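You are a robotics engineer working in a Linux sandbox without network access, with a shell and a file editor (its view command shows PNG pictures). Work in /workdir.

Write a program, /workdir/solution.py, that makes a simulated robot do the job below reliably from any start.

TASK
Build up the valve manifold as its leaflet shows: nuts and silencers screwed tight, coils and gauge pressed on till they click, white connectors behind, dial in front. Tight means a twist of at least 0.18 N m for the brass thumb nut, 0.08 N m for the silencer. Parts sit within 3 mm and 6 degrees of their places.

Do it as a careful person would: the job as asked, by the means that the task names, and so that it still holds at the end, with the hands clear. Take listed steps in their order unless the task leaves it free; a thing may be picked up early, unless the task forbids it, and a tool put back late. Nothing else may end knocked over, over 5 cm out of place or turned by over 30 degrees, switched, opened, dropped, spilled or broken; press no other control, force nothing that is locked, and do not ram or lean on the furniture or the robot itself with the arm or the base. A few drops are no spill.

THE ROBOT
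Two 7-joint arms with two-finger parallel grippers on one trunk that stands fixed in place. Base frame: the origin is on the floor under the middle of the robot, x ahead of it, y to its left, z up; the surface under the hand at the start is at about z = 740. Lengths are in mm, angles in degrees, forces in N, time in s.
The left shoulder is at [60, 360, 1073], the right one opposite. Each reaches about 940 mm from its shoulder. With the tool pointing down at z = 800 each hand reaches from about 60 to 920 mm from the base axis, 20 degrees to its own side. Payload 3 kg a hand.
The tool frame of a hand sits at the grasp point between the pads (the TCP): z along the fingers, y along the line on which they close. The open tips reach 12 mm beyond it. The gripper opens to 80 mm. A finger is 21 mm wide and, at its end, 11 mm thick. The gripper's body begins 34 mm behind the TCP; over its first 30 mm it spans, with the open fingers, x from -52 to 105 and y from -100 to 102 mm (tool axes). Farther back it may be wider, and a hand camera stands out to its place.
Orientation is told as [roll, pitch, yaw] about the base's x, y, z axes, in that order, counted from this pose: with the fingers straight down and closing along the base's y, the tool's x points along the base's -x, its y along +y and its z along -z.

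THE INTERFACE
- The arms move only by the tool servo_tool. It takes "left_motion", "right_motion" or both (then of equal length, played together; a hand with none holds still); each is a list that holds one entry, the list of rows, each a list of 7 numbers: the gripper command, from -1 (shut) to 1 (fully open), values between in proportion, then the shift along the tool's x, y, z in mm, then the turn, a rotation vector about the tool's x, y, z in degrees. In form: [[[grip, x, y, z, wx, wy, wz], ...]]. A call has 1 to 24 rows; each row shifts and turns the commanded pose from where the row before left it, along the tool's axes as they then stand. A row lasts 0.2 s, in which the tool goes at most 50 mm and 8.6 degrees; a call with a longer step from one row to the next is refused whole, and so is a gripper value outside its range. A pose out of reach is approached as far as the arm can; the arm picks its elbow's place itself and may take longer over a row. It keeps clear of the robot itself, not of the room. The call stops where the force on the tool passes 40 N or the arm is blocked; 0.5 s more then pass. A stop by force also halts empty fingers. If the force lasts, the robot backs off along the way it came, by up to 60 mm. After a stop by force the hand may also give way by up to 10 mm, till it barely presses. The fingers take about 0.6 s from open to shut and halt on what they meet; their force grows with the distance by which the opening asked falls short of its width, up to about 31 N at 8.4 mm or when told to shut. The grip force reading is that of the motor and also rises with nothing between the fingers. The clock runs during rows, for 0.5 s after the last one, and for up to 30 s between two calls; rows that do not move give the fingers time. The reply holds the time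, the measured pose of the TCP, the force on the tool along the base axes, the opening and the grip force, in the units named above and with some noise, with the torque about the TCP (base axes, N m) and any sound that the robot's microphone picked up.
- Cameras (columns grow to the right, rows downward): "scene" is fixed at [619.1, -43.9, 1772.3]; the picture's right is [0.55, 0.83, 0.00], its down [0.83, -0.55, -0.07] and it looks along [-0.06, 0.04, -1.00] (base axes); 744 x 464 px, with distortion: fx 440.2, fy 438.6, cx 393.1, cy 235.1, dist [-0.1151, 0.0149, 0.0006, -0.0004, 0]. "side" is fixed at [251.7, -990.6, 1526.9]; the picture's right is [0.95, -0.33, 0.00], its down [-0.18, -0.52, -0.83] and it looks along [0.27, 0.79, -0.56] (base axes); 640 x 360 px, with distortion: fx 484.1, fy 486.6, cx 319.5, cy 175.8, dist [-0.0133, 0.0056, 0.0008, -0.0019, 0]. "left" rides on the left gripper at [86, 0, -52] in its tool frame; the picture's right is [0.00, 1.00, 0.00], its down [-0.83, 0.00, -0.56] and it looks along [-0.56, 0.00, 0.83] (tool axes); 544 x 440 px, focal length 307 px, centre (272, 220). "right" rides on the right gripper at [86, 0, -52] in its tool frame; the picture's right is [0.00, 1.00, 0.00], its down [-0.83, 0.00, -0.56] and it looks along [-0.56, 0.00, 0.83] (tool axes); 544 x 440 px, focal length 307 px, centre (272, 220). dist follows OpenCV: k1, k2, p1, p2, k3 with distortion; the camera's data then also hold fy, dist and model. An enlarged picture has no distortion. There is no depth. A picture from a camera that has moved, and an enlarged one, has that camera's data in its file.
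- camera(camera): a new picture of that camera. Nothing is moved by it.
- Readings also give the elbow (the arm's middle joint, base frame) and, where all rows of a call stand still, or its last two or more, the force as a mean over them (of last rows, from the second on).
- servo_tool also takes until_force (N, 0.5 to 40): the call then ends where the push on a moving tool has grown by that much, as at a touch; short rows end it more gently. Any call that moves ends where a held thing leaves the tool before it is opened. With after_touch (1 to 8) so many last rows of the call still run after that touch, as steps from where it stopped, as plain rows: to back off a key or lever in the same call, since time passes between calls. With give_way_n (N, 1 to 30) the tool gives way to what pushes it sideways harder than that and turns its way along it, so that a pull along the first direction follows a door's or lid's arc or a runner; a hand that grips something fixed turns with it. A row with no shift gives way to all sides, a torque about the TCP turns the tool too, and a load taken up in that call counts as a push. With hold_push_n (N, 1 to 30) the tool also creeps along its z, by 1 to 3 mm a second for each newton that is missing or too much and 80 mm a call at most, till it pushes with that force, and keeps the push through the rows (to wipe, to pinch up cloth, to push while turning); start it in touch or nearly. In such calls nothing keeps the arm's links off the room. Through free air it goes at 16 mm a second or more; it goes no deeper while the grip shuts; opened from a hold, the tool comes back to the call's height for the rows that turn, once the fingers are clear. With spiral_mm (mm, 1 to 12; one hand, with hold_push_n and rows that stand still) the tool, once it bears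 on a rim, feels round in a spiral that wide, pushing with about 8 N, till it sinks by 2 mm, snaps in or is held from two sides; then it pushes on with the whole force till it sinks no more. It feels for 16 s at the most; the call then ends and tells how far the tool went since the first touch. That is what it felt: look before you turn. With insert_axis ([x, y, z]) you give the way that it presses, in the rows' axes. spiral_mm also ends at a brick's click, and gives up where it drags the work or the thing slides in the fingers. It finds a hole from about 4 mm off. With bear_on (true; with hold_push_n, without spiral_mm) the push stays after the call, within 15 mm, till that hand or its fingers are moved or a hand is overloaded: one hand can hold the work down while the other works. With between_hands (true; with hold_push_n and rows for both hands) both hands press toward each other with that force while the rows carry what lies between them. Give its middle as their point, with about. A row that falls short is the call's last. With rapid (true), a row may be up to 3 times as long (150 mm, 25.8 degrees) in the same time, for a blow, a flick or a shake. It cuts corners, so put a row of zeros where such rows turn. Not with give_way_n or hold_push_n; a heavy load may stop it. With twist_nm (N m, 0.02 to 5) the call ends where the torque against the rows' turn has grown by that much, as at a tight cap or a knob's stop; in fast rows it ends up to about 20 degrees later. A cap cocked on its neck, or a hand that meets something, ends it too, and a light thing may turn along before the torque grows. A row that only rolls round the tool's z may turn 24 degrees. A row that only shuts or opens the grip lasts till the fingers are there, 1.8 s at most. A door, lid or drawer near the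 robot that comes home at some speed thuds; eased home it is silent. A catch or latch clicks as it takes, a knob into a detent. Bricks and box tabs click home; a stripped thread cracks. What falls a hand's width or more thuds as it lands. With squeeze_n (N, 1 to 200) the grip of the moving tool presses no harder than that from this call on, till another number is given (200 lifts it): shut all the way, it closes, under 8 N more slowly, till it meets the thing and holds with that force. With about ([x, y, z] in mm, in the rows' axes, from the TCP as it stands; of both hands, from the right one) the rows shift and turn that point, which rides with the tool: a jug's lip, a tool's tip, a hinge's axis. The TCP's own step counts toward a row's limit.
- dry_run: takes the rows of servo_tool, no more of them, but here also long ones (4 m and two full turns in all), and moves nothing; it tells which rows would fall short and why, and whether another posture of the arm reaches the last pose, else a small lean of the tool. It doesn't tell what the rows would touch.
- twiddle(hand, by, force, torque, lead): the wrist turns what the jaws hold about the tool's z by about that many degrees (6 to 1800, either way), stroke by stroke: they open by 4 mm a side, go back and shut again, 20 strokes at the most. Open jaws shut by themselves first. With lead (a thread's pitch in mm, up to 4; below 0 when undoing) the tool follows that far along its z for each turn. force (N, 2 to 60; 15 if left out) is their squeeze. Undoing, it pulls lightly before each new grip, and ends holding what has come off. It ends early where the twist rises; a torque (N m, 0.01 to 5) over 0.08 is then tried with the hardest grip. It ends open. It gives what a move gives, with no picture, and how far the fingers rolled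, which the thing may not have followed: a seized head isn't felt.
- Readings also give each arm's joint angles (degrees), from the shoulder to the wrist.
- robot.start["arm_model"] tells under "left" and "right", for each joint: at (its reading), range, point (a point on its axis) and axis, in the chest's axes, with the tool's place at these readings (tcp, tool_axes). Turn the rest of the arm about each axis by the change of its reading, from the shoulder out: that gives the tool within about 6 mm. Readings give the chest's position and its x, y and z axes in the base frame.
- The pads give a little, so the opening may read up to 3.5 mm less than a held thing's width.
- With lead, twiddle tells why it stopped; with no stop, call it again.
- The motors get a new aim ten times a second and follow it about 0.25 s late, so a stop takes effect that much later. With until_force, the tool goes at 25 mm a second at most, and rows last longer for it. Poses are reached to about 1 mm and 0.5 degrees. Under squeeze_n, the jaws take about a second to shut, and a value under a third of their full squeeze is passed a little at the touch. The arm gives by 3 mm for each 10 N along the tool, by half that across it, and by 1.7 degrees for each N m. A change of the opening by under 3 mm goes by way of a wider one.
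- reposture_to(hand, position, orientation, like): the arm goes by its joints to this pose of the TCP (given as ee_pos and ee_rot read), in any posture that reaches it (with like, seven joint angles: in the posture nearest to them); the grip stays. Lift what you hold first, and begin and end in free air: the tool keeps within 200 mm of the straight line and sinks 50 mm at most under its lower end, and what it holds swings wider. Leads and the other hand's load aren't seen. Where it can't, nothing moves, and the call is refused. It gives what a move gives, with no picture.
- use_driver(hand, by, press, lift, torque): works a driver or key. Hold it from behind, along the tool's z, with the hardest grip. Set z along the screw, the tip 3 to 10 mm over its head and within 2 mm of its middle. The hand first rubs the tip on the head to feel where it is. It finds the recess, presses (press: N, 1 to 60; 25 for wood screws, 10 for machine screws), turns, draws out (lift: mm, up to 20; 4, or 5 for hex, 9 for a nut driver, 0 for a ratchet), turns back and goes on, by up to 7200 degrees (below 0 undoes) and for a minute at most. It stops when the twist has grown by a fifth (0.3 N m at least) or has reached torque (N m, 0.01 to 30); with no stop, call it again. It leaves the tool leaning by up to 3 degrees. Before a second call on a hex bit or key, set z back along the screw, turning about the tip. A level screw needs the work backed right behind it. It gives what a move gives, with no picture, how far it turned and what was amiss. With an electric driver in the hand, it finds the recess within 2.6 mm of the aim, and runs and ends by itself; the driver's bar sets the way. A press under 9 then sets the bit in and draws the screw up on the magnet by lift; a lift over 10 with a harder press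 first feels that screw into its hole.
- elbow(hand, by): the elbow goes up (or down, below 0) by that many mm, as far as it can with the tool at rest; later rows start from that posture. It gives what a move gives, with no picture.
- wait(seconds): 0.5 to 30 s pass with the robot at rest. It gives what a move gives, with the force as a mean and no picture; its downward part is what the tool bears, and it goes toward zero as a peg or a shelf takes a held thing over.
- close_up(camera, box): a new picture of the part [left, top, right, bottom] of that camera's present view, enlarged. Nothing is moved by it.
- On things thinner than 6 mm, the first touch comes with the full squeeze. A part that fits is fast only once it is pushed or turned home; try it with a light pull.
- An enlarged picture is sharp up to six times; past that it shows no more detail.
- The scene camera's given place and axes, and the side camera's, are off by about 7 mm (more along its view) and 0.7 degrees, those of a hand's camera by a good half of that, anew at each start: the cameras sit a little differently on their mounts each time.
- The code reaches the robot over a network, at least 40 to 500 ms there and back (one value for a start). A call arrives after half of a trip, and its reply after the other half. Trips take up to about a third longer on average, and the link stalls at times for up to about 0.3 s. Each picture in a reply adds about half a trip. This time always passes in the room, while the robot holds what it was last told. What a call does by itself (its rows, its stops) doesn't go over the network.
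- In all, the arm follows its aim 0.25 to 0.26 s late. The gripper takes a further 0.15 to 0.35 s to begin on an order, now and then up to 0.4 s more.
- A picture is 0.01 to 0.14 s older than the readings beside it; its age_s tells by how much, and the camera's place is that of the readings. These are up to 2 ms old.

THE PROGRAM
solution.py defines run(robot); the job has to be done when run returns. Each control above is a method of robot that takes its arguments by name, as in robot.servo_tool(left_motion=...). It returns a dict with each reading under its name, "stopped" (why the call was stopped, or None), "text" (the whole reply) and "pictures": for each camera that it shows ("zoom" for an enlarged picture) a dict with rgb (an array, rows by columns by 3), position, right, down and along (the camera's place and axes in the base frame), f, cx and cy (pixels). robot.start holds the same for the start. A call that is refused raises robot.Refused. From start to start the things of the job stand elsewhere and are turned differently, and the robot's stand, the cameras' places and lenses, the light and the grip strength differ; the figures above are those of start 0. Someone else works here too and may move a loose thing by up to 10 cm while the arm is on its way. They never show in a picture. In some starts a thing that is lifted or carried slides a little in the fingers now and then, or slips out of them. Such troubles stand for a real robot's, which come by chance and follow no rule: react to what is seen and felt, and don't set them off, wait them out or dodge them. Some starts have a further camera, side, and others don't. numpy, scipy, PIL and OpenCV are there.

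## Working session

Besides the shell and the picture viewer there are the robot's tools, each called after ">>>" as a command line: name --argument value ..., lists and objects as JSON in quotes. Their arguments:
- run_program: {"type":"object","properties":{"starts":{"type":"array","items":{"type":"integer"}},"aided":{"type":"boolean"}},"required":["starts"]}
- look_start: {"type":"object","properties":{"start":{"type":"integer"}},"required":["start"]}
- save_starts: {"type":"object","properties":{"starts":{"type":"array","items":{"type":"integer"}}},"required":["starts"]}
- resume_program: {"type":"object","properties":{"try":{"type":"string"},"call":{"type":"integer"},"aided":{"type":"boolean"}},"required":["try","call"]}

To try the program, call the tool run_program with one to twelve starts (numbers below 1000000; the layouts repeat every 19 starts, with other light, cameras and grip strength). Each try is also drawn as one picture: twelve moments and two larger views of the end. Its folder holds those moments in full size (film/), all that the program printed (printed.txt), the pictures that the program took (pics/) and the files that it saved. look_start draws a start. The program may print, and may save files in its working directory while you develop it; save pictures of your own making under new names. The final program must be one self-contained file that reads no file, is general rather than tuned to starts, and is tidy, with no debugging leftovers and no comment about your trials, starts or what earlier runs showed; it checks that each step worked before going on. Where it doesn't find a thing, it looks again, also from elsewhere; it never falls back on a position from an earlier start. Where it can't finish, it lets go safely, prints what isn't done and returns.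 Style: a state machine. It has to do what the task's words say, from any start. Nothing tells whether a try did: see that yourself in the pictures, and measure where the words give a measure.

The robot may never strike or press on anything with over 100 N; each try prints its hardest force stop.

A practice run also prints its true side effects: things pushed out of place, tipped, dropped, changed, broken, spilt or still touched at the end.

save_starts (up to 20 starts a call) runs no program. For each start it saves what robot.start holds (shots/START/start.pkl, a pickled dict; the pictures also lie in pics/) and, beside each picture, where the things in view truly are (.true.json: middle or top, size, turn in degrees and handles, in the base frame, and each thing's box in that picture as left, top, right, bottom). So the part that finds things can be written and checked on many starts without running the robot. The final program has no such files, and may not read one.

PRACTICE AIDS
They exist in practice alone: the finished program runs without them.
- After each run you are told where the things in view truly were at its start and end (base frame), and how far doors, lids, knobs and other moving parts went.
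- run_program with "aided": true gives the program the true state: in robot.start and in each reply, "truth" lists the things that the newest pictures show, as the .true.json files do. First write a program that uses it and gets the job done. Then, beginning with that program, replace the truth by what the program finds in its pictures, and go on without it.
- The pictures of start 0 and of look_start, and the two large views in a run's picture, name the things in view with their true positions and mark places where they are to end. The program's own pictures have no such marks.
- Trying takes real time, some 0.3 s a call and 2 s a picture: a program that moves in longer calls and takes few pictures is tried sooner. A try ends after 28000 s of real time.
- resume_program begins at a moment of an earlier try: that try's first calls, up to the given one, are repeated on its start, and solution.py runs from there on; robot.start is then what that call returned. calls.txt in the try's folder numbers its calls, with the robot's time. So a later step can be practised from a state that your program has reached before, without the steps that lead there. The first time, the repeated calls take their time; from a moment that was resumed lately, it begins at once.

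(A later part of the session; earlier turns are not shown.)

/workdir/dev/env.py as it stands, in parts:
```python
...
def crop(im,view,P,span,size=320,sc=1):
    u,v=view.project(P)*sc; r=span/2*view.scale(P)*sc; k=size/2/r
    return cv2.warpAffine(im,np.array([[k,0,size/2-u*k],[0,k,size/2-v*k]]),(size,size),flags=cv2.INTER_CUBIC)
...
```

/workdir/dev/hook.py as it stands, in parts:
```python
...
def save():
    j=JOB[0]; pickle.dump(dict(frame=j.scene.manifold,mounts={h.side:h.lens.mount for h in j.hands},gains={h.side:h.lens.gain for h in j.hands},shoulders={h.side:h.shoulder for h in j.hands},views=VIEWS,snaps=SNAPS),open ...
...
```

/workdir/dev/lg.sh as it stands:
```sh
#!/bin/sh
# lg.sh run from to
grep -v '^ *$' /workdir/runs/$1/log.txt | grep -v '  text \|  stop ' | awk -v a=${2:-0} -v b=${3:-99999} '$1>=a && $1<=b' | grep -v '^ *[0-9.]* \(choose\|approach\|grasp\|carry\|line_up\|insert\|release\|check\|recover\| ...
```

```bash
cd /workdir; for r in runs/0[2-3]*_*; do [ -f $r/log.txt ] && grep -H -B3 "TROUBLE.*slipped" $r/log.txt | grep -v "^--" | cut -c1-260 | grep "stop\|TROUBLE\|text"; done | head -70; awk '$2>1595 && $2<1607' runs/034_start89/calls.txt; cat runs/034_start89/printed.txt
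```

```text
runs/030_start25/log.txt- 985.3       stop right stopped in row 6 (right hand): the held thing left the tool; the comma [0.2 0.2 0.7]
runs/030_start25/log.txt: 995.4 TROUBLE line_up the yellow valve slipped
runs/030_start30/log.txt- 479.8       stop right stopped in row 6 (right hand): the held thing left the tool; the comma [ 0.2  0.7 -0.4]
runs/030_start30/log.txt: 490.3 TROUBLE line_up the blue valve slipped
runs/030_start52/log.txt- 940.5       stop right stopped in row 6 (right hand): the held thing left the tool; the comma [-0.2 -0.2 -0.9]
runs/030_start52/log.txt: 950.6 TROUBLE line_up the yellow valve slipped
runs/033_start72/log.txt- 953.4       stop right stopped in row 8 (right hand): the held thing left the tool; the comma [-0.1 -0.7 -0.4]
runs/033_start72/log.txt: 953.4 TROUBLE carry the part slipped out of the fingers
runs/034_start85/log.txt-1089.0       text ['heard: thud']
runs/034_start85/log.txt-1089.0       stop left stopped in row 7 (left hand): the held thing left the tool; the comman [-0.5 -0.8  0.8]
runs/034_start85/log.txt:1089.0 TROUBLE carry the part slipped out of the fingers
runs/034_start89/log.txt-1025.0       stop left stopped in row 6 (left hand): the held thing left the tool; the comman [-0.1 -0.5 -0.3]
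runs/034_start89/log.txt:1025.0 TROUBLE carry the part slipped out of the fingers
runs/034_start89/log.txt-1603.9       stop right stopped in row 7 (right hand): the held thing left the tool; the comma [ 0.1  0.  -0.3]
runs/034_start89/log.txt:1603.9 TROUBLE carry the part slipped out of the fingers
runs/034_start89/log.txt-1666.2       text ['heard: thud']
runs/034_start89/log.txt-1666.2       stop right stopped in row 9 (right hand): the held thing left the tool; the comma [-0.2 -0.4 -0.5]
runs/034_start89/log.txt:1666.2 TROUBLE carry the part slipped out of the fingers
runs/034_start89/log.txt-1813.1       text ['heard: thud']
runs/034_start89/log.txt-1813.1       stop right stopped in row 14 (right hand): the held thing left the tool; the comm [0.3 0.3 0.2]
runs/034_start89/log.txt:1813.1 TROUBLE carry the part slipped out of the fingers
runs/034_start89/log.txt-1986.9       stop right stopped in row 8 (right hand): the held thing left the tool; the comma [-0.1 -0.1 -0.1]
runs/034_start89/log.txt:1986.9 TROUBLE carry the part slipped out of the fingers
670 1595.5 s servo_tool
671 1596.8 s servo_tool
672 1598.0 s servo_tool
673 1599.9 s servo_tool
674 1601.8 s servo_tool
675 1603.9 s servo_tool
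676 1605.7 s servo_tool
1025 carry: the part slipped out of the fingers
1604 carry: the part slipped out of the fingers
1666 carry: the part slipped out of the fingers
1813 carry: the part slipped out of the fingers
1987 carry: the part slipped out of the fingers
2078 pull: the coil is upside down
not done: the coil at [ 14. -54.  26.] on the manifold
not done: the gauge at [  8. 127.   0.] on the manifold
not done: the silencer at [  12. -124.    0.] on the manifold
not done: the silencer at [  12. -170.    0.] on the manifold
```

```bash
cd /workdir; export OMP_NUM_THREADS=1; for r in runs/034_*; do echo "$(basename $r) snaps $(grep -c 'at .*heard: snap' $r/log.txt) end $(grep END $r/log.txt) $(tr '\n' ';' < $r/printed.txt | cut -c1-250)"; done; cat dev/fin.py dev/tq.py; python dev/fin.py 034_start76 034_start77 034_start79 034_start80 034_start81 034_start83 034_start84 034_start85 034_start88 034_start93 034_start94
```

```text
034_start76 snaps 4 end 2426.6 END real 3131 the manifold is built up;
034_start77 snaps 4 end 2497.7 END real 3307 212 grasp: the fingers missed the gasket;2029 approach: the silencer is not where it was expected;2254 check: the silencer is not where it was expected;the manifold is built up;
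034_start79 snaps 4 end 2239.8 END real 3005 471 approach: the gasket is not where it was expected;the manifold is built up;
034_start80 snaps 4 end 2022.9 END real 2957 the manifold is built up;
034_start81 snaps 4 end 2327.5 END real 3219 821 grasp: the fingers missed the block;the manifold is built up;
034_start83 snaps 4 end 2646.2 END real 3374 the manifold is built up;
034_start84 snaps 4 end 1928.3 END real 2666 the manifold is built up;
034_start85 snaps 4 end 2404.5 END real 3285 502 check: the right hand did not get to [ 610. -144.  861.];1089 carry: the part slipped out of the fingers;the manifold is built up;
034_start88 snaps 4 end 2306.1 END real 3066 the manifold is built up;
034_start89 snaps 2 end 3506.0 END real 5356 1025 carry: the part slipped out of the fingers;1604 carry: the part slipped out of the fingers;1666 carry: the part slipped out of the fingers;1813 carry: the part slipped out of the fingers;1987 carry: the part slipped out of the fingers;2078 pull:
034_start93 snaps 4 end 2136.1 END real 3072 the manifold is built up;
034_start94 snaps 4 end 2443.1 END real 3438 257 grasp: the fingers met something on their way down;871 approach: the bar is not where it was expected;the manifold is built up;
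exec(open('/workdir/dev/env.py').read())
# the last pictures of each run, and the gauge as fitted
ims=[]
for name in sys.argv[1:]:
    R=Run(name); n=len(R.d['views']); sc=R.scene(R.snaps[-1]); g=[p for p in sc.parts if p.kind=='gauge']
    print(name,[pp(inverse(sc.seats[14].pose)@p.pose) for p in g])
    ims+=[shot(R.view(k),[],apply(R.F,(0,y,25)),190,380,f'{name} {k}') for k,y in((n-6,100),(n-5,100),(n-2,-130),(n-1,-130))]
sheet(ims,4)
import sys,re,numpy as np
from PIL import Image,ImageDraw
rows=[]
for run in sys.argv[1:]:
    cur=None; sq=None
    for l in open(f'/workdir/runs/{run}/log.txt'):
        if 'start_screwing' in l: cur=None
        m=re.search(r'torque ([-\d.]+)',l)
        if m:
            if cur is None: cur=dict(name=f'{run} {l.split()[0]}',pts=[],a=0,marks=[],sq=[]); rows.append(cur)
            cur['idle']=float(m[1]); cur['marks'].append(cur['a']); cur['on']=True; continue
        m=re.search(r"grip 0 .*-> ([\d.]+) ([\d.]+)",l)
        if m and cur and cur.get('on'): cur['sq'].append((m[1],m[2]))
        m=re.search(r'roll ([\d.]+) (\w+) yaw ([-\d.]+) T ([-\d.]+)',l)
        if m and cur and float(m[1])<10 and cur['on']: cur['a']+=float(m[1]); cur['pts'].append((cur['a'],float(m[4])-cur['idle']))
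        elif m and cur: cur['on']=False
        if 'end_pass' in l: cur=None
W,H=520,150; im=Image.new('RGB',(W*4,H*((len(rows)+3)//4)),'white'); d=ImageDraw.Draw(im)
for k,r in enumerate(rows):
    x0,y0=k%4*W,k//4*H; sx=(W-10)/max(r['a'],60); Y=lambda t:y0+H-12-t*300
    d.line([x0,Y(0),x0+W-8,Y(0)],'gray'); lim=.18 if k%4<2 else .08; d.line([x0,Y(lim),x0+W-8,Y(lim)],'red')
    d.line([(x0+a*sx,Y(t)) for a,t in r['pts']],'blue')
    for a,t in r['pts']: d.ellipse([x0+a*sx-1.5,Y(t)-1.5,x0+a*sx+1.5,Y(t)+1.5],'blue')
    for a in r['marks']: d.line([x0+a*sx,Y(0),x0+a*sx,Y(.3)],'green')
    d.text((x0+4,y0+2),f"{r['name']} turn {r['a']:.0f} max {max(t for _,t in r['pts']):.2f} {r['sq'][:2]}",'black')
im.save('/tmp/a.png')
034_start76 ['[ 0.32 -0.19  0.09] r[ 0.   0.  -0.9]']
034_start77 ['[-0.31 -0.    0.96] r[ 0.   0.5 -0.3]']
034_start79 ['[-0.59  0.37  0.59] r[0.5 0.2 0.2]']
034_start80 ['[-0.11  0.24  0.93] r[-0.3  0.  -0.4]']
034_start81 ['[-0.18  0.15  0.99] r[0.3 0.1 0.4]']
034_start83 ['[ 0.02 -0.19  1.14] r[0.1 0.1 0.4]']
034_start84 ['[-0.49  0.16  1.09] r[-0.2  0.3  0.4]']
034_start85 ['[-0.58  0.15  0.75] r[0.  0.7 0.6]']
034_start88 ['[0.56 0.13 0.1 ] r[-0.   0.  -0.4]']
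034_start93 ['[-0.13 -0.2   1.03] r[ 0.   0.  -0.4]']
034_start94 ['[0.36 0.12 0.09] r[-0.   0.   0.3]']
```

View /tmp/a.png

```text
read_image /tmp/a.png failed: ret.returncode=1, ret.stderr=b'convert: the picture is 1520x4180 pixels; each side may be at most 4096\n'
```

```bash
cd /workdir; python -c "
from PIL import Image
im=Image.open('/tmp/a.png'); w,h=im.size
rows=[im.crop((0,k*380,w,(k+1)*380)).resize((w*2//3,380*2//3)) for k in range(11)]
out=Image.new('RGB',(rows[0].width*2,rows[0].height*6))
for k,r in enumerate(rows): out.paste(r,(k%2*r.width,k//2*r.height))
out.save('/tmp/b.png')"; OMP_NUM_THREADS=1 python dev/tq.py 034_start76 034_start77 034_start79 034_start80 034_start81 034_start83 034_start84 034_start85 034_start88 034_start93 034_start94
```

```text
(no output)
```

View /tmp/b.png

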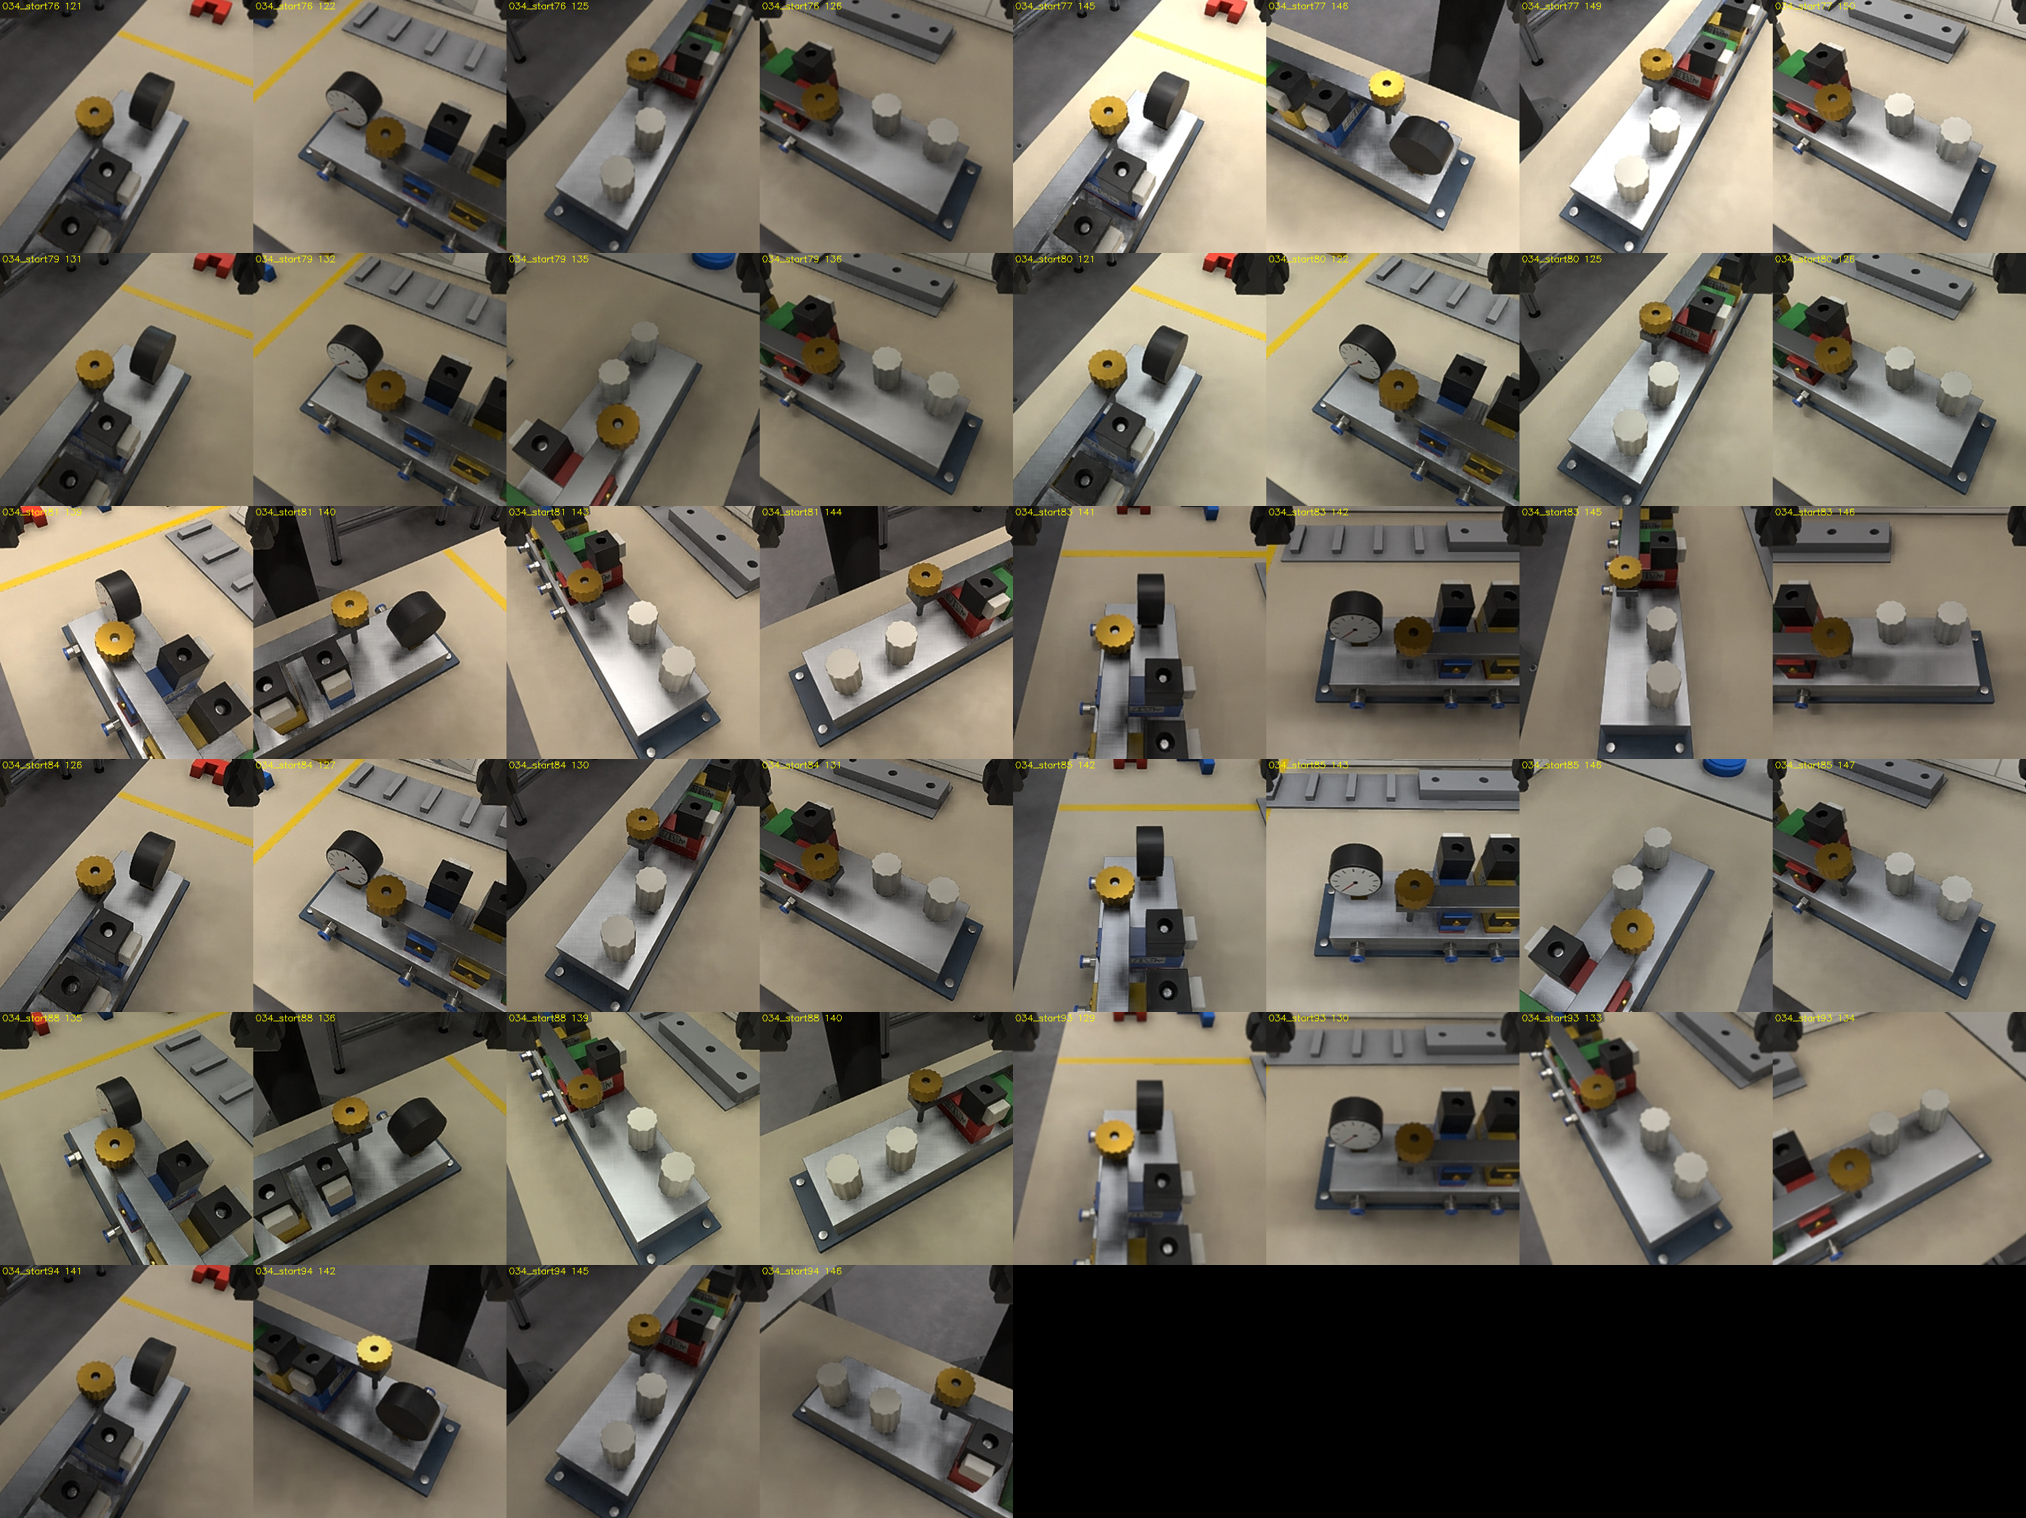

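View /tmp/a.png

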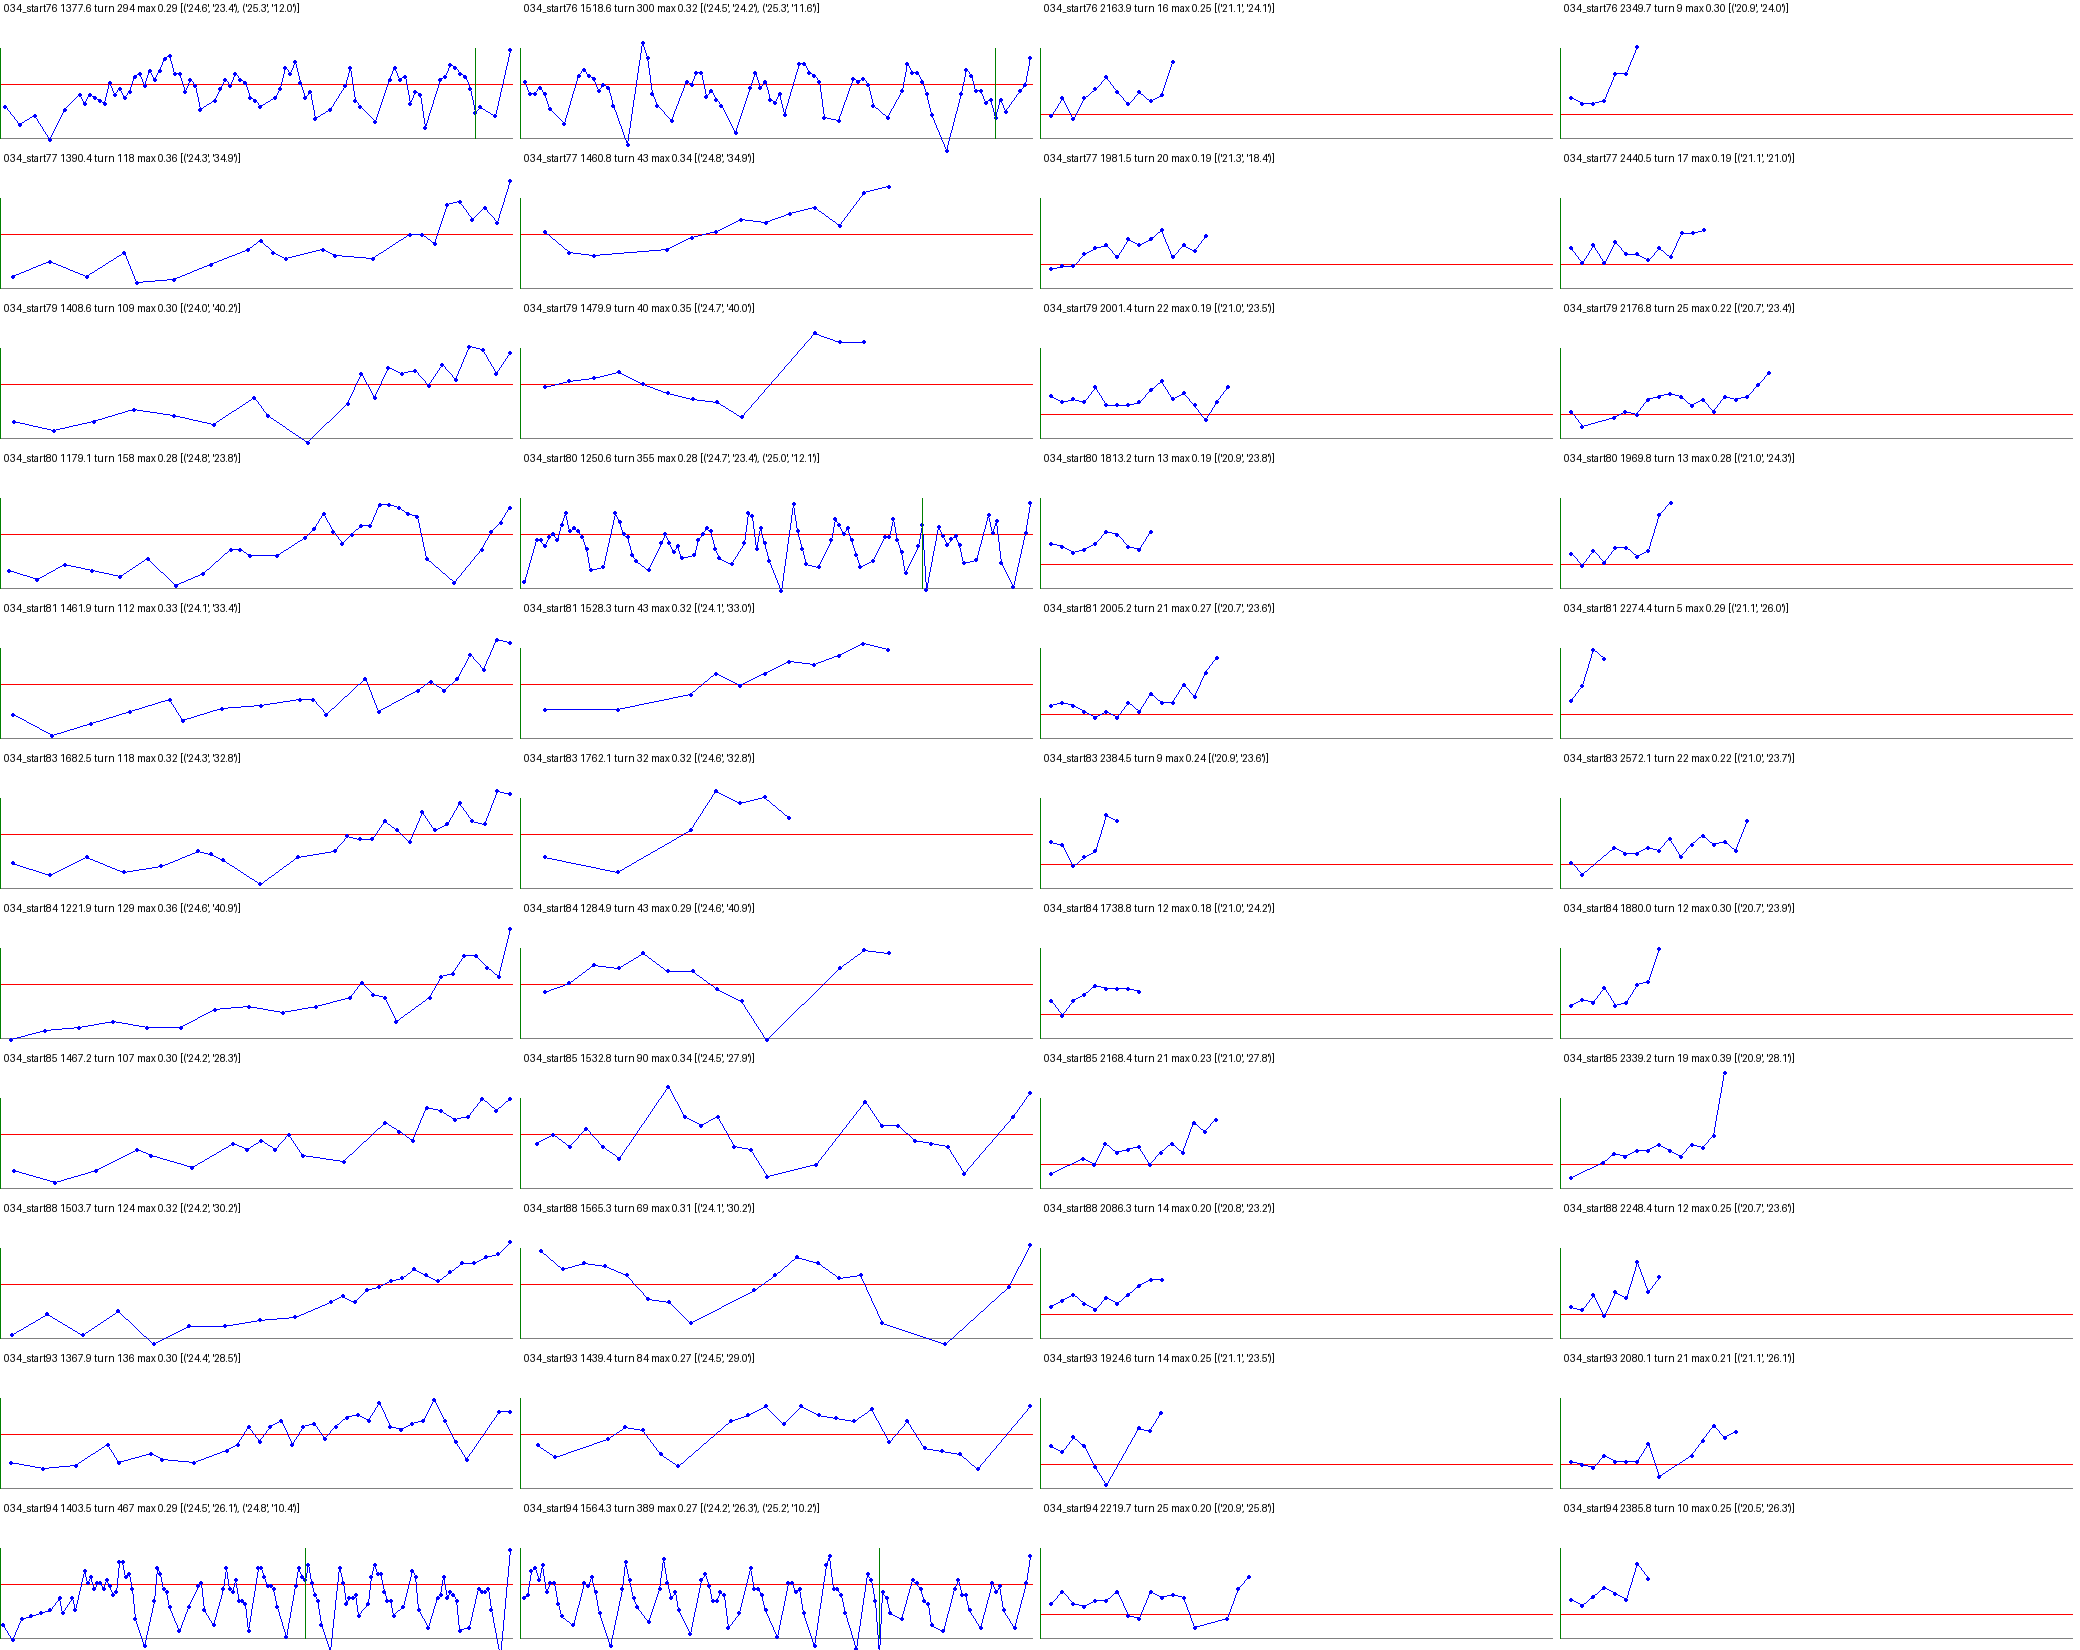

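```bash
cd /workdir; sh dev/lg.sh 034_start77 2000 2400 | grep -v "roll\|grip 0\|joints"; echo; sh dev/lg.sh 034_start77 180 290 | grep -v "joints"; echo; sh dev/lg.sh 034_start79 430 560 | grep -v joints; echo; grep -v '^ *$' runs/034_start85/log.txt | awk '$1>470 && $1<540' | cut -c1-300; echo; sh dev/lg.sh 034_start94 220 300;  sh dev/lg.sh 034_start94 840 960; echo; sh dev/lg.sh 034_start81 780 880
```

```text
2011.1 SUBJ silencer [ 12.88 -124. 1.1 ] r[ 0.2 -0. -4.8] d [ 0.87 -0.05 1.1 ] 4.9 a 0.35 v [117, 118]
2011.1 16 silencer right cost 4.4 w 21.8 31.8 G [ 7.61 0. 25.91] r[ -0. -142.5 -0. ] lean 25 37 out cpu 5.8
2028.8 SUBJ silencer GONE [ 167.13 -125.62 -22.88] r[ 44.8 18.1 -59.8] d [0. 0. 0.] 0.0 a 0.06 v [119, 120]
2028.8 TROUBLE approach the silencer is not where it was expected
2028.8 search
2047.0 found silencer [ 733.2 -139.4 752.1] tilt 90 yaw 3
2047.0 stock 17 rack [170.19 -47.23 -12.36] r[-0.1 -0.1 0. ] leaflet [220. 0. -32.] r[-0. 18. -0.] cpu 3 v [121, 122, 123]
2047.0 16 silencer right cost 11.5 w 42 52 G [ 3.83 -6.64 13. ] r[-87.8 -23.5 23.5] lean 5 0 ASIDE [ 98. -161. -21.57] r[ 69.3 -69.3 69.3] out cpu 18.2
2077.7 SUBJ silencer [ 122.72 -127.89 -21.7 ] r[ 76.6 -59.7 63.7] d [ 0.33 0.69 -1.49] 84.3 a 0.46 v [124, 125]
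2077.7 16 silencer right cost 11.7 w 42 52 G [ 0. 6. 13.] r[ 0. -127.3 127.3] lean 11 0 ASIDE [ 98. -161. -21.57] r[ 69.3 -69.3 69.3] out cpu 4.7
2092.0 feel 3 False miss [ 0.6 0.37 -0.28] F [-0.7 0.2 0.5] w 51.7
2115.2 feel 3 True miss [0.43 0.9 4.66] F [-0.5 0.1 0.5] w 41.0
2122.3 search
2138.0 found silencer [ 713.2 -170.7 751.7] tilt 89 yaw 180
2138.0 stock 17 rack [170.19 -47.23 -12.36] r[-0.1 -0.1 0. ] leaflet [220. 0. -32.] r[-0. 18. -0.] cpu 5 v [126, 127, 128]
2138.0 16 silencer right cost 7.6 w 21.8 31.8 G [ 9.91 0. 25.91] r[-166.3 -0. 68.9] lean 44 45 out cpu 0.8
2150.4 SUBJ silencer [ 103.12 -160.02 -21.28] r[ 65.8 -60.7 67. ] d [-0.3 -0.08 0.92] 88.7 a 0.53 v [129, 130]
2150.4 16 silencer right cost 6.5 w 21.8 31.8 G [ 5.91 0. 27.91] r[-166.3 -0. 68.9] lean 39 45 out cpu 1.7
2163.4 feel 3 True miss [ 0.67 -0.88 -0.23] F [-0.1 0.7 0.6] w 32.2
2183.8 held d [ 0.04 -0. 0.58] r [ 0.1 -0.2 -0. ] a 0.42 v 131
2194.9 feel 4 False miss [ 2.91 1.42 39.72] F [-0.6 1. -0.2] w 20.7
2196.7 rub [1. 0.] [ 13.92 -168.13 33.7 ] r[ -2.2 -1. -165.2] [-0.4 0.1 0.3]
2199.6 feel 4 False miss [ 2.81 2.22 31.92] F [0.2 0.1 0.1] w 20.7
2201.4 rub [1.6 0. ] [ 13.99 -166.8 25.96] r[ -2.9 -1.1 -165.1] [ 0.3 -0.2 -0.1]
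2206.1 feel 4 False miss [ 4.61 5.02 14.92] F [ 0. 0. -0.1] w 20.6
2207.7 rub [2.3 0. ] [ 16.45 -162.76 10.33] r[ -3.7 -1.2 -165.1] [0.8 0.1 0.5]
2209.0 feel 4 False miss [ 6.11 6.52 12.42] F [-0.3 0.3 -0.1] w 20.6
2211.0 rub [3. 0.] [ 14.77 -161.84 8.61] r[ -4.2 -1.4 -165.1] [0.5 0.5 0.1]
2213.1 feel 4 False miss [ 5.21 6.02 12.62] F [ 0.1 -1. -0.5] w 20.6
2213.1 at [-5.08 -4.16 10.9 ] r[ 0.6 -3.1 -0.2] 
2214.1 held d [ 0.03 0.09 -0.19] r [ 0.1 -0.2 -0. ] a 0.44 v 132
2222.1 feel 4 False miss [ 5.09 5.6 12.81] F [-0.2 -0.1 0.2] w 20.6
2224.1 rub [1. 0.] [ 16.01 -164.16 8.22] r[ -3.7 -1.4 -165.2] [ 1.6 -0.7 3. ]
2226.8 feel 4 False miss [ 4.19 3.9 10.81] F [ 0.3 -1.1 0.1] w 20.6
2230.6 rub [1.6 0. ] [ 14.54 -167.38 8. ] r[ -4.3 -1.6 -165.7] [ 0.2 -0.9 3.5]
2232.4 feel 4 True miss [3.79 3. 9.81] F [ 0.2 -0.8 0.2] w 20.6
2236.2 rub [2.3 0. ] [ 13.83 -168.47 5.38] r[ -4.6 -1.5 -165.6] [-2.4 -1.4 2.9]
2238.2 feel 4 False miss [3.19 2.2 6.71] F [-1.8 -2.4 1. ] w 20.6
2238.2 at [-1.99 -0.93 4.98] r[ 0.6 -3.4 -0.7] 
2254.5 SUBJ silencer GONE [ 12. -170. 3.] r[ -0. -0. -165.] d [0. 0. 0.] 0.0 a 0.12 v [133, 134]
2254.5 TROUBLE check the silencer is not where it was expected
2254.5 search
2271.8 found silencer [ 605.1 -174.4 784.1] tilt 88 yaw -72
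2271.8 stock 17 rack [170.19 -47.23 -12.36] r[-0.1 -0.1 0. ] leaflet [220. 0. -32.] r[-0. 18. -0.] cpu 12 v [135, 136, 137]
2271.8 16 silencer right cost 10.4 w 21.8 31.8 G [14.91 0. 27.44] r[-161.4 -0. 79.6] lean 40 52 out cpu 1.8
2296.2 SUBJ silencer [ -17.44 -181.06 11.17] r[51.1 83.6 79.2] d [-0.25 -0.09 -0.04] 178.2 a 0.51 v [138, 139]
2296.2 16 silencer right cost 10.5 w 21.8 31.8 G [-14.91 0. 27.44] r[ 0. 127.5 0. ] lean 41 53 out cpu 2.1
2308.1 feel 3 False miss [ 0.31 -0.63 0.2 ] F [ 0.3 -0.4 0. ] w 31.8
2330.8 held d [ 0.15 -0.01 -0.96] r [ 0.1 -0.5 -0. ] a 0.5 v 140
2337.9 feel 4 True miss [-0.86 -0.73 3.9 ] F [ 0.4 0.4 -0.4] w 20.5
2337.9 at [-0.91 -0.46 2.46] r[-0. -0.2 0.1] 
2371.3 SUBJ silencer [ 11.64 -170.63 2.87] r[ -0.3 -0.5 -77.6] d [-0.39 -0.51 -0.13] 92.6 a 0.45 v [141, 142]
2371.3 start_screwing
2386.1 span right [204. -76.]

 194.3 SUBJ gasket [104.52 247.58 -32.34] r[ 0. 0. -169.5] d [0.71 0.34 0.08] 179.9 a 0.73 v [24, 25]
 194.3 0 gasket left cost 1.4 w 20 30 G [-0. 0. 12.] r[180. 0. 0.] lean 0 0 out cpu 2.1
 207.6 feel 3 True miss [0.18 0.33 0.66] F [ 0.7 -0.2 0.2] w 30.0
 210.9 grip 0 {'squeeze_n': 5} -> 0.2 0.1 [0.4 0.8 0.1]
 212.3 grip 0 {'squeeze_n': 200} -> 0.2 0.1 [0.8 0.3 0.7]
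 212.3 TROUBLE grasp the fingers missed the gasket
 219.5 search
 234.6 also gasket GONE [104.52 247.58 -32.34] r[ 0. 0. -169.5] d [0. 0. 0.] 0.0 a 0.02 v [26, 27, 28]
 234.6 found gasket [686.8 293.7 741. ] tilt 0 yaw -162
 234.6 found nut [569.5 199.7 747.5] tilt 0 yaw 57
 234.6 stock 17 rack [170.19 -47.23 -12.36] r[-0.1 -0.1 0. ] leaflet [220. 0. -32.] r[-0. 18. -0.] cpu 9 v [26, 27, 28]
 234.6 0 gasket left cost 1.6 w 56 66 G [-0. 7.5 12. ] r[-127.3 127.3 0. ] lean 0 0 out cpu 3.3
 260.8 SUBJ gasket [ 77.16 158.03 -32.39] r[ 0. -0. 135.] d [ 0.17 -0.17 0.08] 0.0 a 0.74 v [29, 30]
 260.8 0 gasket left cost 1.6 w 56 66 G [-0. 7.5 12. ] r[-127.3 127.3 0. ] lean 0 0 out cpu 2.1
 274.0 feel 3 True miss [0.26 0.67 1.11] F [ 0.5 0.2 -0.1] w 66.0
 276.3 grip 0 {'squeeze_n': 5} -> 55.7 6.6 [0.1 0.1 0. ]
 277.7 grip 0 {'squeeze_n': 200} -> 55.0 33.2 [0.8 0.5 0. ]

 446.2 also nut [-56.66 79.79 -32.61] r[ 0. 0. 177.9] d [-0.53 0.23 -0.04] 88.2 a 0.61 v [41, 42, 43]
 446.2 also silencer [169.35 -46.91 -12.67] r[ -0. -0. -85.8] d [-0.36 -0.1 0. ] 178.7 a 0.34 v [41, 42, 43]
 446.2 also bar [ 99.48 207.37 -33.74] r[ -1.2 -0.2 179.3] d [ 0.27 0.72 -1.17] 179.9 a 0.52 v [41, 42, 43]
 446.2 stock 17 rack [169.25 -47.38 -12.66] r[ 0. -0.1 -0.2] leaflet [228. 0. -32.] r[ 0. 18. 0.] cpu 8 v [41, 42, 43]
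 446.2 3 gasket left cost 1.4 w 56 66 G [ 0. 3.92 11.77] r[123.4 123.4 -8.1] lean 4 7 out cpu 0.6
 470.6 SUBJ gasket GONE [ 77.39 65.74 -29.25] r[ 8.3 5.3 118.4] d [0. 0. 0.] 0.0 a 0.04 v [44, 45]
 470.6 TROUBLE approach the gasket is not where it was expected
 470.6 search
 484.6 also silencer [169.37 -46.64 -12.65] r[0. 0. 8.7] d [0.02 0.28 0.03] 94.5 a 0.36 v [46, 47, 48]
 484.6 found gasket [668.3 79.4 741.1] tilt 0 yaw 118
 484.6 stock 17 rack [169.25 -47.38 -12.66] r[ 0. -0.1 -0.2] leaflet [228. 0. -32.] r[ 0. 18. 0.] cpu 9 v [46, 47, 48]
 484.6 3 gasket right cost 6.2 w 20 24 G [23. 0. 12.] r[ 0. 180. 0.] lean 0 0 out cpu 1.5
 512.5 SUBJ gasket [ 58.73 77.73 -32.51] r[ -0. 0. 118.] d [0.69 0.13 0.02] 0.2 a 0.74 v [49, 50]
 512.5 3 gasket right cost 5.9 w 20 24 G [23. 0. 12.] r[ 0. 180. 0.] lean 0 0 out cpu 2.7
 524.9 feel 3 False miss [ 0.17 -0.13 0.83] F [-0.3 -0.1 -0.1] w 23.8
 527.9 grip 0 {'squeeze_n': 5} -> 19.7 4.4 [ 0.4 -0.1 -0.1]
 529.3 grip 0 {'squeeze_n': 200} -> 18.5 38.3 [0.3 1. 0.8]
 543.7 held d [-0.21 0.27 1.91] r [ 0.1 -0.6 -0.1] a 0.65 v 51
 550.2 feel 4 True miss [0.2 0.12 3.15] F [ 0.4 -0.8 0. ] w 18.5
 550.2 at [0.18 0.1 1.69] r[-0. 0.1 0. ] 

 473.3       stop right stopped in row 7 (right hand): the force on the tool changed by as muc [-0.1 -0.2  1.1]
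 473.3     feel 3 True miss [-1.74 -0.78 -0.29] F [-0.1 -0.2  1.1] w 60.3
 475.0     grip 0 {'squeeze_n': 5} -> 55.5 4.5 [ 0.3 -0.5  0.1]
 476.7     grip 0 {'squeeze_n': 200} -> 54.9 25.6 [-0.6 -0.8 -0.1]
 476.7 carry
 487.8 line_up
 490.8     held d [ 0.04 -0.44 -2.37] r [ 1.2 -0.   0.1] a 0.65 v 44
 490.8 insert
 497.0     feel 4 False miss [0.1  0.03 0.42] F [1.4 1.4 3.5] w 54.9
 497.0     at [-0.08  0.01 -1.06] r[ 0.1  0.  -0.2] 
 497.0 release
 499.7 check
 501.0       stop right stopped in row 3 (right hand): the force on the tool changed by as muc [ 0.3 -1.5  0.5]
 501.0     feel 12 True miss [  0.06 -23.4  -39.39] F [ 0.3 -1.5  0.5] w 63.9
 502.2       stop right stopped in row 3 (right hand): the held thing left the tool; the comma [-0.4 -0.2  0.5]
 502.2 TROUBLE check the right hand did not get to [ 610. -144.  861.]
 502.2 recover
 502.2 let_go
 507.0 search
 523.9     also block  [ 63.94 247.04 -31.88] r[ 0.  -0.  99.3] d [1.83 1.05 0.02] 0.8 a 0.56 v [45, 46, 47]
 523.9     stock 17 rack [183.17 -16.78 -12.02] r[ 0.  -0.1 -0.3] leaflet [236.   0. -32.] r[-0. 18.  0.] cpu 3 v [45, 46, 47]
 523.9 choose
 523.9    4 blue valve right cost 1.9 w 20 30 G [ 6.  0. 24.] r[  0. 180.   0.] lean 0 0  out  cpu 4.0
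 523.9     joints [[16, 31, -1, 103, 18, 63, -146], [-34, -25, 29, 152, 15, 50, -17]]
 523.9 approach

 231.6 SUBJ gasket [ 0.8 53.63 0.06] r[ 0. -0. -180.] d [ 0.8 -0.37 0.06] 180.0 a 0.76 v [27, 28]
 231.6 1 gasket left cost 2.0 w 56 66 G [-0. 2.5 12. ] r[-127.3 127.3 0. ] lean 0 0 out cpu 2.3
 231.6 joints [[-4, -22, -2, 153, -1, 48, -5], [-17, 42, 50, 105, -40, 53, -98]]
 247.6 SUBJ gasket [132.55 269.57 -31.71] r[-0.3 -0.3 38. ] d [ 0.52 -0.36 0.88] 179.9 a 0.73 v [29, 30]
 247.6 1 gasket left cost 2.0 w 56 66 G [-0. 2.5 12. ] r[-127.3 127.3 0. ] lean 0 0 out cpu 2.5
 257.0 feel 4 True miss [0.67 0.44 9.1 ] F [0.2 0.3 0.2] w 65.7
 257.0 TROUBLE grasp the fingers met something on their way down
 262.2 search
 276.5 also gasket [132.67 269.47 -32.58] r[ -0. -0. -142.] d [ 0.12 -0.1 -0.87] 179.9 a 0.7 v [31, 32, 33]
 276.5 also gasket [201.94 98.23 -20.34] r[ 0.2 -0. -87. ] d [ 0.02 -0.49 0.49] 179.3 a 0.68 v [31, 32, 33]
 276.5 stock 17 rack [177.19 -33.98 -12.68] r[ 0. -0.1 -1.2] leaflet [232. 0. -32.] r[ 0. 18. 0.] cpu 6 v [31, 32, 33]
 276.5 1 gasket left cost 2.1 w 20 30 G [-0. 0. 12.] r[180. 0. 0.] lean 0 0 out cpu 3.1
 276.5 joints [[-4, -22, -2, 153, -1, 48, -5], [-4, 32, 16, 103, -11, 47, 47]]
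 294.8 SUBJ gasket [ -7.92 278.43 -31.76] r[ 0.2 -0.1 -109.1] d [0.1 0.04 0.83] 0.2 a 0.74 v [34, 35]
 294.8 1 gasket left cost 2.1 w 20 30 G [-0. 0. 12.] r[180. 0. 0.] lean 0 0 out cpu 2.4
 850.4 SUBJ red valve [ -0.2 -53.22 1.97] r[ 0. -0. 0.2] d [-0.2 0.76 -0.03] 0.2 a 0.43 v [72, 73]
 850.4 8 bar left cost 1.8 w 18 28 G [-0. 6.65 14.27] r[-123.4 123.4 8.1] lean 7 8 out cpu 1.2
 850.4 joints [[14, 59, 28, 57, -22, 91, -171], [-2, -22, -4, 153, -2, 49, -5]]
 871.2 SUBJ bar GONE [ 85.59 125.86 -32.58] r[ 0. -0. 1.1] d [0. 0. 0.] 0.0 a 0.08 v [74, 75]
 871.2 TROUBLE approach the bar is not where it was expected
 871.2 search
 889.5 also nut [ 28.87 214.57 -32.58] r[-0. 0. 44.2] d [-0.11 -0.11 0.03] 81.0 a 0.67 v [76, 77, 78]
 889.5 found bar [679.1 63.4 744. ] tilt 0 yaw 0
 889.5 stock 17 rack [177.19 -33.98 -12.68] r[ 0. -0.1 -1.2] leaflet [232. 0. -32.] r[ 0. 18. 0.] cpu 7 v [76, 77, 78]
 889.5 8 bar left cost 7.5 w 18 22 G [ 0. 61.62 16.27] r[123.4 123.4 -8.1] lean 8 7 out cpu 3.2
 889.5 joints [[-12, -22, 7, 152, 3, 49, -8], [-11, 51, 43, 82, -37, 62, -171]]
 908.2 SUBJ bar [ 68.85 61.13 -32.57] r[ 0. -0. -0.4] d [ 0.06 -0.02 -0.01] 0.0 a 0.56 v [79, 80]
 908.2 8 bar left cost 7.5 w 18 22 G [ 0. 61.62 16.27] r[123.4 123.4 -8.1] lean 7 7 out cpu 6.3
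 925.3 feel 3 False miss [-0.73 0.37 0.79] F [ 0. -0.9 1. ] w 22.0
 927.5 grip 0 {'squeeze_n': 5} -> 17.7 6.8 [0. 0.1 0.3]
 928.7 grip 0 {'squeeze_n': 200} -> 17.2 25.4 [-0.6 0.1 -0.3]
 940.2 held d [0.4 0.01 0.86] r [-0. -0. 0.1] a 0.53 v 81
 947.6 feel 4 True miss [ 0.59 -0.76 2.39] F [-0.3 -0.3 -0.5] w 17.2
 947.6 at [ 0.39 -0.79 1. ] r[-0.1 0.1 -0.2] 

 799.1 SUBJ block [ 72.48 -20.26 -31.58] r[ -0.1 -0.1 -161.1] d [ 0.06 0.07 -0.22] 0.1 a 0.63 v [62, 63]
 799.1 6 block right cost 3.5 w 20 30 G [-7.83 0. 26.31] r[ 0. 165. 0.] lean 15 15 out cpu 7.2
 815.7 feel 3 False miss [-0.66 0.42 -0.27] F [ 0. 1.4 -0.4] w 30.6
 819.4 grip 0 {'squeeze_n': 5} -> 0.0 0.0 [ 0. -0.4 0.3]
 820.7 grip 0 {'squeeze_n': 200} -> 0.0 0.0 [ 0.4 0.6 -0.2]
 820.7 TROUBLE grasp the fingers missed the block
 827.4 search
 839.3 also block GONE [ 72.48 -20.26 -31.58] r[ -0.1 -0.1 -161.1] d [0. 0. 0.] 0.0 a 0.01 v [64, 65, 66]
 839.3 also nut [ 16.49 213.45 -30.78] r[ -0.8 0.1 -34.5] d [-0.14 -0.35 1.52] 179.7 a 0.76 v [64, 65, 66]
 839.3 also silencer [169.79 -46.51 -12.4 ] r[ -0. 0. -179.6] d [ 0.09 0.23 -0.01] 87.1 a 0.4 v [64, 65, 66]
 839.3 also bar [ 78.43 181.44 -30.62] r[ -6. -0.2 -174. ] d [-0.11 -0.56 1.69] 180.0 a 0.52 v [64, 65, 66]
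 839.3 found block [ 705.9 -183.4 752.9] tilt 0 yaw -157
 839.3 stock 17 rack [170.77 -46.21 -12.41] r[ 0.1 -0.1 -0.1] leaflet [234. 0. -32.] r[ 0. 18. 0.] cpu 11 v [64, 65, 66]
 839.3 6 block right cost 1.3 w 20 30 G [-4. 0. 24.] r[ 0. 180. 0.] lean 0 0 out cpu 3.3
 839.3 joints [[34, 26, -15, 111, 10, 45, -16], [-15, -22, 10, 153, 5, 49, -10]]
 862.3 SUBJ block [ 96.55 -85.75 -32.24] r[-0. -0. 23.] d [ 0.09 -0.28 -0.8 ] 179.9 a 0.67 v [67, 68]
 862.3 6 block right cost 1.4 w 20 30 G [-4. 0. 24.] r[ 0. 180. 0.] lean 0 0 out cpu 5.8
 878.8 feel 3 False miss [-0.33 0.38 -0.49] F [-0.3 -0.5 0.2] w 30.4
```

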